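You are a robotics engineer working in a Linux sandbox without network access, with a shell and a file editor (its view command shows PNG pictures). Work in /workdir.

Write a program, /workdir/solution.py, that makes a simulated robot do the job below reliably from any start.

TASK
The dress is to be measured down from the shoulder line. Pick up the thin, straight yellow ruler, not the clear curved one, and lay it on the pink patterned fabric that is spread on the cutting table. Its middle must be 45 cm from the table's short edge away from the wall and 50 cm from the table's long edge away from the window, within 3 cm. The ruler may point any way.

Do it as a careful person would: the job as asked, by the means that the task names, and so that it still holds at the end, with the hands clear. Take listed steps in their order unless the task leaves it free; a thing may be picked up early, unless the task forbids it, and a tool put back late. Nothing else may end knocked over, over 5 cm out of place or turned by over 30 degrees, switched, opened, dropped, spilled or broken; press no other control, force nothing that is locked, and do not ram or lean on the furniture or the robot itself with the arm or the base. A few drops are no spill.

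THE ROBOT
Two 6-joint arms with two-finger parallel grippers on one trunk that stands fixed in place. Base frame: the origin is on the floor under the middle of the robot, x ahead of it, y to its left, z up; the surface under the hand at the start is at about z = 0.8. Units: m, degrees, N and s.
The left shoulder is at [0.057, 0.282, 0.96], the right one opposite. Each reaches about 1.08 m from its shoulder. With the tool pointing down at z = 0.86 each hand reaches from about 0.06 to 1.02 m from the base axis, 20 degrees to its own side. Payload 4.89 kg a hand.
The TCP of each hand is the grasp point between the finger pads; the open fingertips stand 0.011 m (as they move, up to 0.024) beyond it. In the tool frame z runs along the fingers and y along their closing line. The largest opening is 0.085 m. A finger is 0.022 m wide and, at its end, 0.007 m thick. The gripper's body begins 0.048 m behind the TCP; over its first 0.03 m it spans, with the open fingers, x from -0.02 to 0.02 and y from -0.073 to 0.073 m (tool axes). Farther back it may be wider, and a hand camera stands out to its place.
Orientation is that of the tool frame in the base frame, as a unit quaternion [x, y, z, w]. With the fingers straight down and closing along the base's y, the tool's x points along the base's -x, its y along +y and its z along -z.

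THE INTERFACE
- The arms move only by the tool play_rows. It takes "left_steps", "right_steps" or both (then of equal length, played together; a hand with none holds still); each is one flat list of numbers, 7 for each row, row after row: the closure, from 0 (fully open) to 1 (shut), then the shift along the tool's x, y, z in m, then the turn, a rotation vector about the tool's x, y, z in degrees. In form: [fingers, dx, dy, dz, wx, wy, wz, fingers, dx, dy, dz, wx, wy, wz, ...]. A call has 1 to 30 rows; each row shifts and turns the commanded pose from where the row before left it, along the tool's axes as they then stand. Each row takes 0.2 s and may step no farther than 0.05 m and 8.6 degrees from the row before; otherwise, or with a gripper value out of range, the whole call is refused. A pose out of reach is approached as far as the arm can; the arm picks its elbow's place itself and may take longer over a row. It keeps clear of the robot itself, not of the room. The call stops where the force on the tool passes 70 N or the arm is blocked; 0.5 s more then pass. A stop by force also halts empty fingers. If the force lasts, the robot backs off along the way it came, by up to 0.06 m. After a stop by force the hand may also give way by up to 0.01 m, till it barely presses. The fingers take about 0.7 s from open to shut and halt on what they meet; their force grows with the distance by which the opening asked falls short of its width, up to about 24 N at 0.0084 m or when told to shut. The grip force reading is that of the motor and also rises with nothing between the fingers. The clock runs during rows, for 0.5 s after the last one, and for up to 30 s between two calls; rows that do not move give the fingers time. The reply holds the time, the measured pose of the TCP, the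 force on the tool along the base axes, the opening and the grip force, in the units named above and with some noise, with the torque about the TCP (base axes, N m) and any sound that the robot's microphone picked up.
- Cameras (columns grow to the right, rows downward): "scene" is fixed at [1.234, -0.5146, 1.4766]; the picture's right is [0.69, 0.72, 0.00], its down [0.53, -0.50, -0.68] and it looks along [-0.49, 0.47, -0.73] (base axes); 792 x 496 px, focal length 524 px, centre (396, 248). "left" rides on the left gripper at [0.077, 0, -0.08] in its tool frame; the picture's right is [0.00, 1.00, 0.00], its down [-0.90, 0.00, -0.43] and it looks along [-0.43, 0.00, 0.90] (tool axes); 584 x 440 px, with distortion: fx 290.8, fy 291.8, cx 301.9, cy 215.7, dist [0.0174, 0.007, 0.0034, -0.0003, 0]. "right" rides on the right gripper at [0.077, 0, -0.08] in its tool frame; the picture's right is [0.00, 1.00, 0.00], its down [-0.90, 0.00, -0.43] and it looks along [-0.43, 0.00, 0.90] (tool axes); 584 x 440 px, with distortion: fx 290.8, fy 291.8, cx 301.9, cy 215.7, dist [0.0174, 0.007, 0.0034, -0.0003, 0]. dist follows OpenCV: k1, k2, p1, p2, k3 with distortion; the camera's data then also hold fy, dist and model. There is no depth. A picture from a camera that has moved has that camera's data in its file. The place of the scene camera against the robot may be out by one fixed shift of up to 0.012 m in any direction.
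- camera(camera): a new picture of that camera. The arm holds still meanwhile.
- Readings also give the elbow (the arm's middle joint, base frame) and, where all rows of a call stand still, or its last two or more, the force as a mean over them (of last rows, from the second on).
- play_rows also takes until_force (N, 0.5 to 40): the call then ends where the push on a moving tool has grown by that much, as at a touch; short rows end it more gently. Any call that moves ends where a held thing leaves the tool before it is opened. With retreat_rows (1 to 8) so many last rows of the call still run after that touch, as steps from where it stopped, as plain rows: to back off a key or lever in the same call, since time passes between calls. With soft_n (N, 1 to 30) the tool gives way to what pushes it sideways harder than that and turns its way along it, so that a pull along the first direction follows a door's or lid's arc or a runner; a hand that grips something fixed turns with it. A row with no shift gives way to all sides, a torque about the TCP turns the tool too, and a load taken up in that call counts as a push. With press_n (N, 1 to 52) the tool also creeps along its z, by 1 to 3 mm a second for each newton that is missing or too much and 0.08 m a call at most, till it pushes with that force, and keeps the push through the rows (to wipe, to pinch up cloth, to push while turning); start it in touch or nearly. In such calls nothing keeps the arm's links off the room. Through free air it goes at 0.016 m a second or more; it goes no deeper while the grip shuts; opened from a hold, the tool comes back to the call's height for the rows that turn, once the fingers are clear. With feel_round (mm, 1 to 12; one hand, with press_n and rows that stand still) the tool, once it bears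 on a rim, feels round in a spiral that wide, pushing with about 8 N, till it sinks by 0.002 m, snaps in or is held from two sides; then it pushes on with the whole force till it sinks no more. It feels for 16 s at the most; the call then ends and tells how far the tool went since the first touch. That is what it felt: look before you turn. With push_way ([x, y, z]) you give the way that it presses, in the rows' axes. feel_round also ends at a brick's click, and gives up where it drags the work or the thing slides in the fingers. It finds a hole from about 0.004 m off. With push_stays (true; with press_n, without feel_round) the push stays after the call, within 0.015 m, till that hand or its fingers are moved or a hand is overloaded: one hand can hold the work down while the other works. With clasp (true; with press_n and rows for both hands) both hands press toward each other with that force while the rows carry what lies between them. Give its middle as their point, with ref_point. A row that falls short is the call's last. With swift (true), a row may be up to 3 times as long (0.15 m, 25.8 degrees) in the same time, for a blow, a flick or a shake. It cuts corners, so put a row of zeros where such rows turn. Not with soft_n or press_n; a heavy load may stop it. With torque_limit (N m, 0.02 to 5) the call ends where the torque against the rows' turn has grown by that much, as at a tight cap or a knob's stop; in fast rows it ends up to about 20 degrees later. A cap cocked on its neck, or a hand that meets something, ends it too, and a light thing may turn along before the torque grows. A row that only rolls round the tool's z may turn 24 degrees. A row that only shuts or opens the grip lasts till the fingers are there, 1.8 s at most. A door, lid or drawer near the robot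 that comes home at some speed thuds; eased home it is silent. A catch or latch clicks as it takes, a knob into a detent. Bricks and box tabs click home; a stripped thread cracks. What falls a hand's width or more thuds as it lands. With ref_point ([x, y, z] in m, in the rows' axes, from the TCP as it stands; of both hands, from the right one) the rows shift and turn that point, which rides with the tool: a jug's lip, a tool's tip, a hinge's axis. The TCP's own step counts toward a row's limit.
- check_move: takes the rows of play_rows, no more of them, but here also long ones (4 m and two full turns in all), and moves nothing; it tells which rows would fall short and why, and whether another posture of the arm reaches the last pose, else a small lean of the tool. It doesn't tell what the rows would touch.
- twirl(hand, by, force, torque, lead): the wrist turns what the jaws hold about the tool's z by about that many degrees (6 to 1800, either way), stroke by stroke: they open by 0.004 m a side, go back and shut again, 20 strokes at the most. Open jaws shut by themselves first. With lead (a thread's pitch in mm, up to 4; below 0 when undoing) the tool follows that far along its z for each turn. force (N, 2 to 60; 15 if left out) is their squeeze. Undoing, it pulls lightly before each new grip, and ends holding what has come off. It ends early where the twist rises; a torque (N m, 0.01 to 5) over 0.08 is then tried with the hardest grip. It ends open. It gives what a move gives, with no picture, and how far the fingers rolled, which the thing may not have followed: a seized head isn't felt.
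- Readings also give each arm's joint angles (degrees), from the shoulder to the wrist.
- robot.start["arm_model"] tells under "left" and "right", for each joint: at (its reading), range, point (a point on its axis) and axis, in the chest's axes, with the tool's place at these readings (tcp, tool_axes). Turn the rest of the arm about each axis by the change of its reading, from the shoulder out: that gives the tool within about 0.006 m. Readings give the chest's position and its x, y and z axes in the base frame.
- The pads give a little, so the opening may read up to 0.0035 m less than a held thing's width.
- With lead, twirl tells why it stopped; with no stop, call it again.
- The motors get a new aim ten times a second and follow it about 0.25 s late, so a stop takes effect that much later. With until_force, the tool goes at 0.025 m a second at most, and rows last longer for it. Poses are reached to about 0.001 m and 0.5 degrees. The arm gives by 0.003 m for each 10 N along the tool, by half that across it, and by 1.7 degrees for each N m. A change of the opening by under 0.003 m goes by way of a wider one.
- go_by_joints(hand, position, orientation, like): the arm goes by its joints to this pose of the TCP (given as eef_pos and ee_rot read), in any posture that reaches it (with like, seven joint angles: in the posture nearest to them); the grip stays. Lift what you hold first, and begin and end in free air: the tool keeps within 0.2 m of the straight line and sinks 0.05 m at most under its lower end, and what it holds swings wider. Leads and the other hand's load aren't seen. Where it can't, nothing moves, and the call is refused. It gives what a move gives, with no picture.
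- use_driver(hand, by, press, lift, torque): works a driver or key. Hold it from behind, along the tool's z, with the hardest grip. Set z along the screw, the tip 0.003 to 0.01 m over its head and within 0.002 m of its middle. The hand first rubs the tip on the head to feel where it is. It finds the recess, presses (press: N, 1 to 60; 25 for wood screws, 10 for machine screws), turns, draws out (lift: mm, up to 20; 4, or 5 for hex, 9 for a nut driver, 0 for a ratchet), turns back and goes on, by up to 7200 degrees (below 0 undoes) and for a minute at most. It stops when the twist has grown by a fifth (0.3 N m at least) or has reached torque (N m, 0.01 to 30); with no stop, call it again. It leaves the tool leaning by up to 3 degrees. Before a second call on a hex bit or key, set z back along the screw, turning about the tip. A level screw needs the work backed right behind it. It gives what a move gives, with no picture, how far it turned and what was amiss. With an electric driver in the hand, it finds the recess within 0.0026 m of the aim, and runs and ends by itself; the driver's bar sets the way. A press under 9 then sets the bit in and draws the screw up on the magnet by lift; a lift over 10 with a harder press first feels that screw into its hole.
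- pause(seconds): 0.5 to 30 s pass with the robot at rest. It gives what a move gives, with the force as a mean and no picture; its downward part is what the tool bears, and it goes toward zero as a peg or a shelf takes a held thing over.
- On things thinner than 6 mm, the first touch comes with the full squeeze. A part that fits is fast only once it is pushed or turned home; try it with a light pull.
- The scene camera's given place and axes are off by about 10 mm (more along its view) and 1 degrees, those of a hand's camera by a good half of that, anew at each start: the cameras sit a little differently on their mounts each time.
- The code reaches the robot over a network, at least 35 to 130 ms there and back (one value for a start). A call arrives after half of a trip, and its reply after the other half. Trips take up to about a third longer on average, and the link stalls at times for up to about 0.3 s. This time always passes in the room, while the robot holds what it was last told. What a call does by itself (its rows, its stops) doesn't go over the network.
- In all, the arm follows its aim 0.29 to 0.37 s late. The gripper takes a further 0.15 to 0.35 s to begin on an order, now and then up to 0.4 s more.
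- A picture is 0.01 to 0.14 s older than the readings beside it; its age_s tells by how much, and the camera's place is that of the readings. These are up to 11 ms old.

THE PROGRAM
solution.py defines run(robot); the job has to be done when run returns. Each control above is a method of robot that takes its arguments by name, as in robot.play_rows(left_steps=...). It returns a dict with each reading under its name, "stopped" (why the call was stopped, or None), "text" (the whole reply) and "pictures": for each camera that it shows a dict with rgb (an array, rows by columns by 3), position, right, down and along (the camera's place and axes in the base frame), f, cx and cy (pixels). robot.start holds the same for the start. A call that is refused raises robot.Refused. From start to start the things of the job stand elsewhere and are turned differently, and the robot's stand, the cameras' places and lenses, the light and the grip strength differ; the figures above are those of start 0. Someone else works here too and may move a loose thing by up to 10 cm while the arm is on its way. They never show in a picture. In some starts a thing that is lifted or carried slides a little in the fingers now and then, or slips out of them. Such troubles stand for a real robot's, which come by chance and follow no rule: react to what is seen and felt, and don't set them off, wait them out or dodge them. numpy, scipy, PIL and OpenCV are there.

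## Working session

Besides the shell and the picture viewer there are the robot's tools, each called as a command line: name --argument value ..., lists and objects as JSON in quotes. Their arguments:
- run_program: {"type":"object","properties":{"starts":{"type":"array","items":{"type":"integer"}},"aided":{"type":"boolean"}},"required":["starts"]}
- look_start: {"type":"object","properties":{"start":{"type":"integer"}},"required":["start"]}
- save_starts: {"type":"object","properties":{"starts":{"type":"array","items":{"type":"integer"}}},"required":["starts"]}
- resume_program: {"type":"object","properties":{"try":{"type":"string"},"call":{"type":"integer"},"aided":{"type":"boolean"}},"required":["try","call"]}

Start 0 reads:
time: 0.0
left_eef_pos: [0.6119, 0.2727, 0.9972]
left_ee_rot: [0.0, 1.0, 0.0, 0.0]
left_force: [0.2, 0.6, -0.2]
left_moment: [0.01, -0.01, 0.02]
left_finger_gap: 0.0851
left_finger_force: 0.0
left_joint angles: [1.4, 11.9, 0.0, 98.5, 110.4, 90.0, 1.4]
left_elbow: [0.147, 0.412, 1.3735]
right_eef_pos: [0.5559, -0.2232, 1.071]
right_ee_rot: [0.0, 1.0, 0.0, 0.0]
right_force: [0.7, -1.0, -0.3]
right_moment: [0.0, -0.02, 0.03]
right_finger_gap: 0.0851
right_finger_force: 0.0
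right_joint angles: [7.1, 4.2, 0.0, 96.2, 100.4, 90.0, 7.1]
right_elbow: [0.0899, -0.4103, 1.3815]
chest position: [-0.0, 0.0001, 0.96]
chest axes: [[1.0, 0.0, 0.0], [0.0, 1.0, 0.0], [0.0, 0.0, 1.0]]
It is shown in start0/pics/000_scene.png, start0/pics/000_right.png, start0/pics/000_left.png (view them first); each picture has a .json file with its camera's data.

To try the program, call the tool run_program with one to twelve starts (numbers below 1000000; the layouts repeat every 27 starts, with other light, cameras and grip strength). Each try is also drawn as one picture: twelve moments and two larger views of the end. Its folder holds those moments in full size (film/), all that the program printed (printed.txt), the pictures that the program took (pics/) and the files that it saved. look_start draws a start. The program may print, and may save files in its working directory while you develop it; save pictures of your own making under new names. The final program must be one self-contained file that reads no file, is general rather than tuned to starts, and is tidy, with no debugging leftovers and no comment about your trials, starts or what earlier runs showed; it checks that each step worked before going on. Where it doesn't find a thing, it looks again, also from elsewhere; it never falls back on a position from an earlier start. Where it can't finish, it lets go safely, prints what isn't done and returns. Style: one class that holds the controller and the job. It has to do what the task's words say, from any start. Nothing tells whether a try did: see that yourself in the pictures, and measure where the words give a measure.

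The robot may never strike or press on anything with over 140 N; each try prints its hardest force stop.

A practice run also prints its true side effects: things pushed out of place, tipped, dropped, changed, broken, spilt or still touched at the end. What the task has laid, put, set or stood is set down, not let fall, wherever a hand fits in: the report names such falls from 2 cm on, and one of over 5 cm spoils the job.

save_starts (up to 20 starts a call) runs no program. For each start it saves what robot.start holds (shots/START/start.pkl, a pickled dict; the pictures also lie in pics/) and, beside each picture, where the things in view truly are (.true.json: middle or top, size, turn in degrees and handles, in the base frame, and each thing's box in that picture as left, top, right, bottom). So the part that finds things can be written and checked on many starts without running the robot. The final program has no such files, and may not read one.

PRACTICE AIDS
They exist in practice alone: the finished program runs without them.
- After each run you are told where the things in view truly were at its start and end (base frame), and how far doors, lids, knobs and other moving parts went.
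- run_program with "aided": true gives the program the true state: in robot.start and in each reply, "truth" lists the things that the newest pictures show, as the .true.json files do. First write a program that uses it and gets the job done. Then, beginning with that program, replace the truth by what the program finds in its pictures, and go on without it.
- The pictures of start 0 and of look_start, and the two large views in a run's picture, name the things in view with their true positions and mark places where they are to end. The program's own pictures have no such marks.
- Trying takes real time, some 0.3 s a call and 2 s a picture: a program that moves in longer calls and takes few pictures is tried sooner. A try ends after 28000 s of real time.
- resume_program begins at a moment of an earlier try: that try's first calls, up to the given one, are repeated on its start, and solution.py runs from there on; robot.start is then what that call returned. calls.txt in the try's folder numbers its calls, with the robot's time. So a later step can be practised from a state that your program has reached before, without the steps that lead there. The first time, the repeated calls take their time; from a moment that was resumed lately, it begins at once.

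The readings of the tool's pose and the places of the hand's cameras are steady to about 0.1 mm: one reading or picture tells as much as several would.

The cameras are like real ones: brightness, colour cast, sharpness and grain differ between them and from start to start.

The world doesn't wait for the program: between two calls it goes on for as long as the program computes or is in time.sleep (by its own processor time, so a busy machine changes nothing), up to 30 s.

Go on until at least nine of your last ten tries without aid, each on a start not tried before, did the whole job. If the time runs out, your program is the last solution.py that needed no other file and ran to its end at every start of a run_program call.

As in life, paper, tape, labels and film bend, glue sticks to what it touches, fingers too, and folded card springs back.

```bash
cd /workdir; ls -laR . | head -50; cat start0/pics/*.json
```

```text
.:
total 16
drwxr-xr-x  4 agent agent 4096 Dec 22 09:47 .
drwxr-xr-x 22 root  root  4096 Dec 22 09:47 ..
drwxr-xr-x  2 agent agent 4096 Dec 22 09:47 pics
drwxr-xr-x  3 agent agent 4096 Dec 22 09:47 start0

./pics:
total 8
drwxr-xr-x 2 agent agent 4096 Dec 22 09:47 .
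drwxr-xr-x 4 agent agent 4096 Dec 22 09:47 ..

./start0:
total 12
drwxr-xr-x 3 agent agent 4096 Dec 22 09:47 .
drwxr-xr-x 4 agent agent 4096 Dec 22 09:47 ..
drwxr-xr-x 2 agent agent 4096 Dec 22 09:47 pics

./start0/pics:
total 1152
drwxr-xr-x 2 agent agent   4096 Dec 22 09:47 .
drwxr-xr-x 3 agent agent   4096 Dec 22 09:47 ..
-rw-r--r-- 1 agent agent    273 Jan  1  1970 000_left.json
-rw-r--r-- 1 agent agent 300504 Jan  1  1970 000_left.png
-rw-r--r-- 1 agent agent    272 Jan  1  1970 000_right.json
-rw-r--r-- 1 agent agent 287067 Jan  1  1970 000_right.png
-rw-r--r-- 1 agent agent    196 Jan  1  1970 000_scene.json
-rw-r--r-- 1 agent agent 563147 Jan  1  1970 000_scene.png
{"position": [0.5352, 0.2723, 1.0767], "right": [0.0009, 1.0, -0.0002], "down": [0.9022, -0.0007, 0.4313], "along": [0.4313, -0.0006, -0.9022], "f": 290.8, "cx": 301.9, "cy": 215.7, "fy": 291.8, "dist": [0.0174, 0.007, 0.0034, -0.0003, 0], "model": "radial", "age_s": 0.03}{"position": [0.479, -0.2234, 1.1515], "right": [0.001, 1.0, -0.0006], "down": [0.9022, -0.0007, 0.4313], "along": [0.4313, -0.001, -0.9022], "f": 290.8, "cx": 301.9, "cy": 215.7, "fy": 291.8, "dist": [0.0174, 0.007, 0.0034, -0.0003, 0], "model": "radial", "age_s": 0.027}{"position": [1.234, -0.5146, 1.4766], "right": [0.6895, 0.7243, 0.0], "down": [0.5297, -0.5043, -0.682], "along": [-0.4939, 0.4703, -0.7314], "f": 523.7, "cx": 396.0, "cy": 248.0, "age_s": 0.079}
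```

View /workdir/start0/pics/000_scene.png

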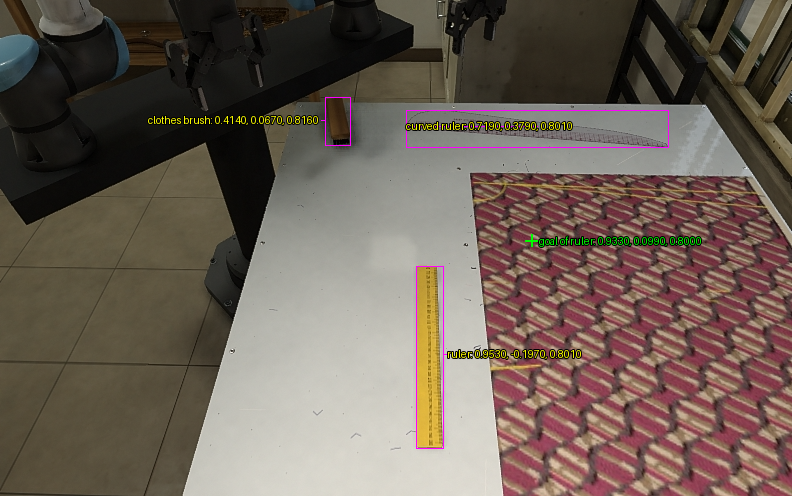

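View /workdir/start0/pics/000_right.png

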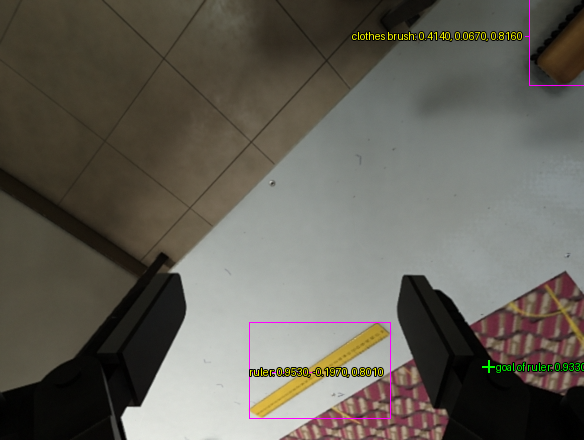

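View /workdir/start0/pics/000_left.png

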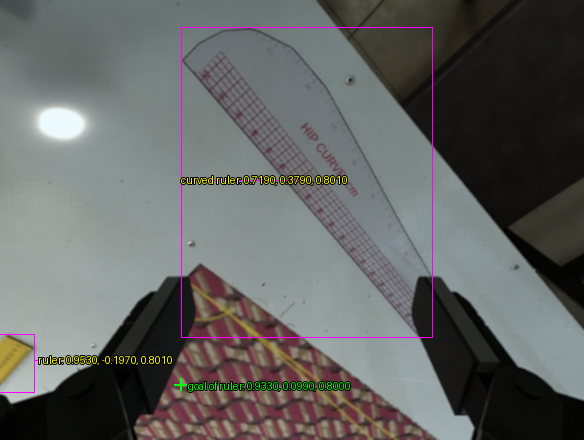

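save_starts --starts '[0,1,2,3,4,5,6,7,8,9,10,11,12,13,14,15,16,17,18,19]'

```text
shots/0: start.pkl, pics/000_scene.true.json, pics/000_right.true.json, pics/000_left.true.json
shots/1: start.pkl, pics/000_scene.true.json, pics/000_right.true.json, pics/000_left.true.json
shots/2: start.pkl, pics/000_scene.true.json, pics/000_right.true.json, pics/000_left.true.json
shots/3: start.pkl, pics/000_scene.true.json, pics/000_right.true.json, pics/000_left.true.json
shots/4: start.pkl, pics/000_scene.true.json, pics/000_right.true.json, pics/000_left.true.json
shots/5: start.pkl, pics/000_scene.true.json, pics/000_right.true.json, pics/000_left.true.json
shots/6: start.pkl, pics/000_scene.true.json, pics/000_right.true.json, pics/000_left.true.json
shots/7: start.pkl, pics/000_scene.true.json, pics/000_right.true.json, pics/000_left.true.json
shots/8: start.pkl, pics/000_scene.true.json, pics/000_right.true.json, pics/000_left.true.json
shots/9: start.pkl, pics/000_scene.true.json, pics/000_right.true.json, pics/000_left.true.json
shots/10: start.pkl, pics/000_scene.true.json, pics/000_right.true.json, pics/000_left.true.json
shots/11: start.pkl, pics/000_scene.true.json, pics/000_right.true.json, pics/000_left.true.json
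shots/12: start.pkl, pics/000_scene.true.json, pics/000_right.true.json, pics/000_left.true.json
shots/13: start.pkl, pics/000_scene.true.json, pics/000_right.true.json, pics/000_left.true.json
shots/14: start.pkl, pics/000_scene.true.json, pics/000_right.true.json, pics/000_left.true.json
shots/15: start.pkl, pics/000_scene.true.json, pics/000_right.true.json, pics/000_left.true.json
shots/16: start.pkl, pics/000_scene.true.json, pics/000_right.true.json, pics/000_left.true.json
shots/17: start.pkl, pics/000_scene.true.json, pics/000_right.true.json, pics/000_left.true.json
shots/18: start.pkl, pics/000_scene.true.json, pics/000_right.true.json, pics/000_left.true.json
shots/19: start.pkl, pics/000_scene.true.json, pics/000_right.true.json, pics/000_left.true.json
```

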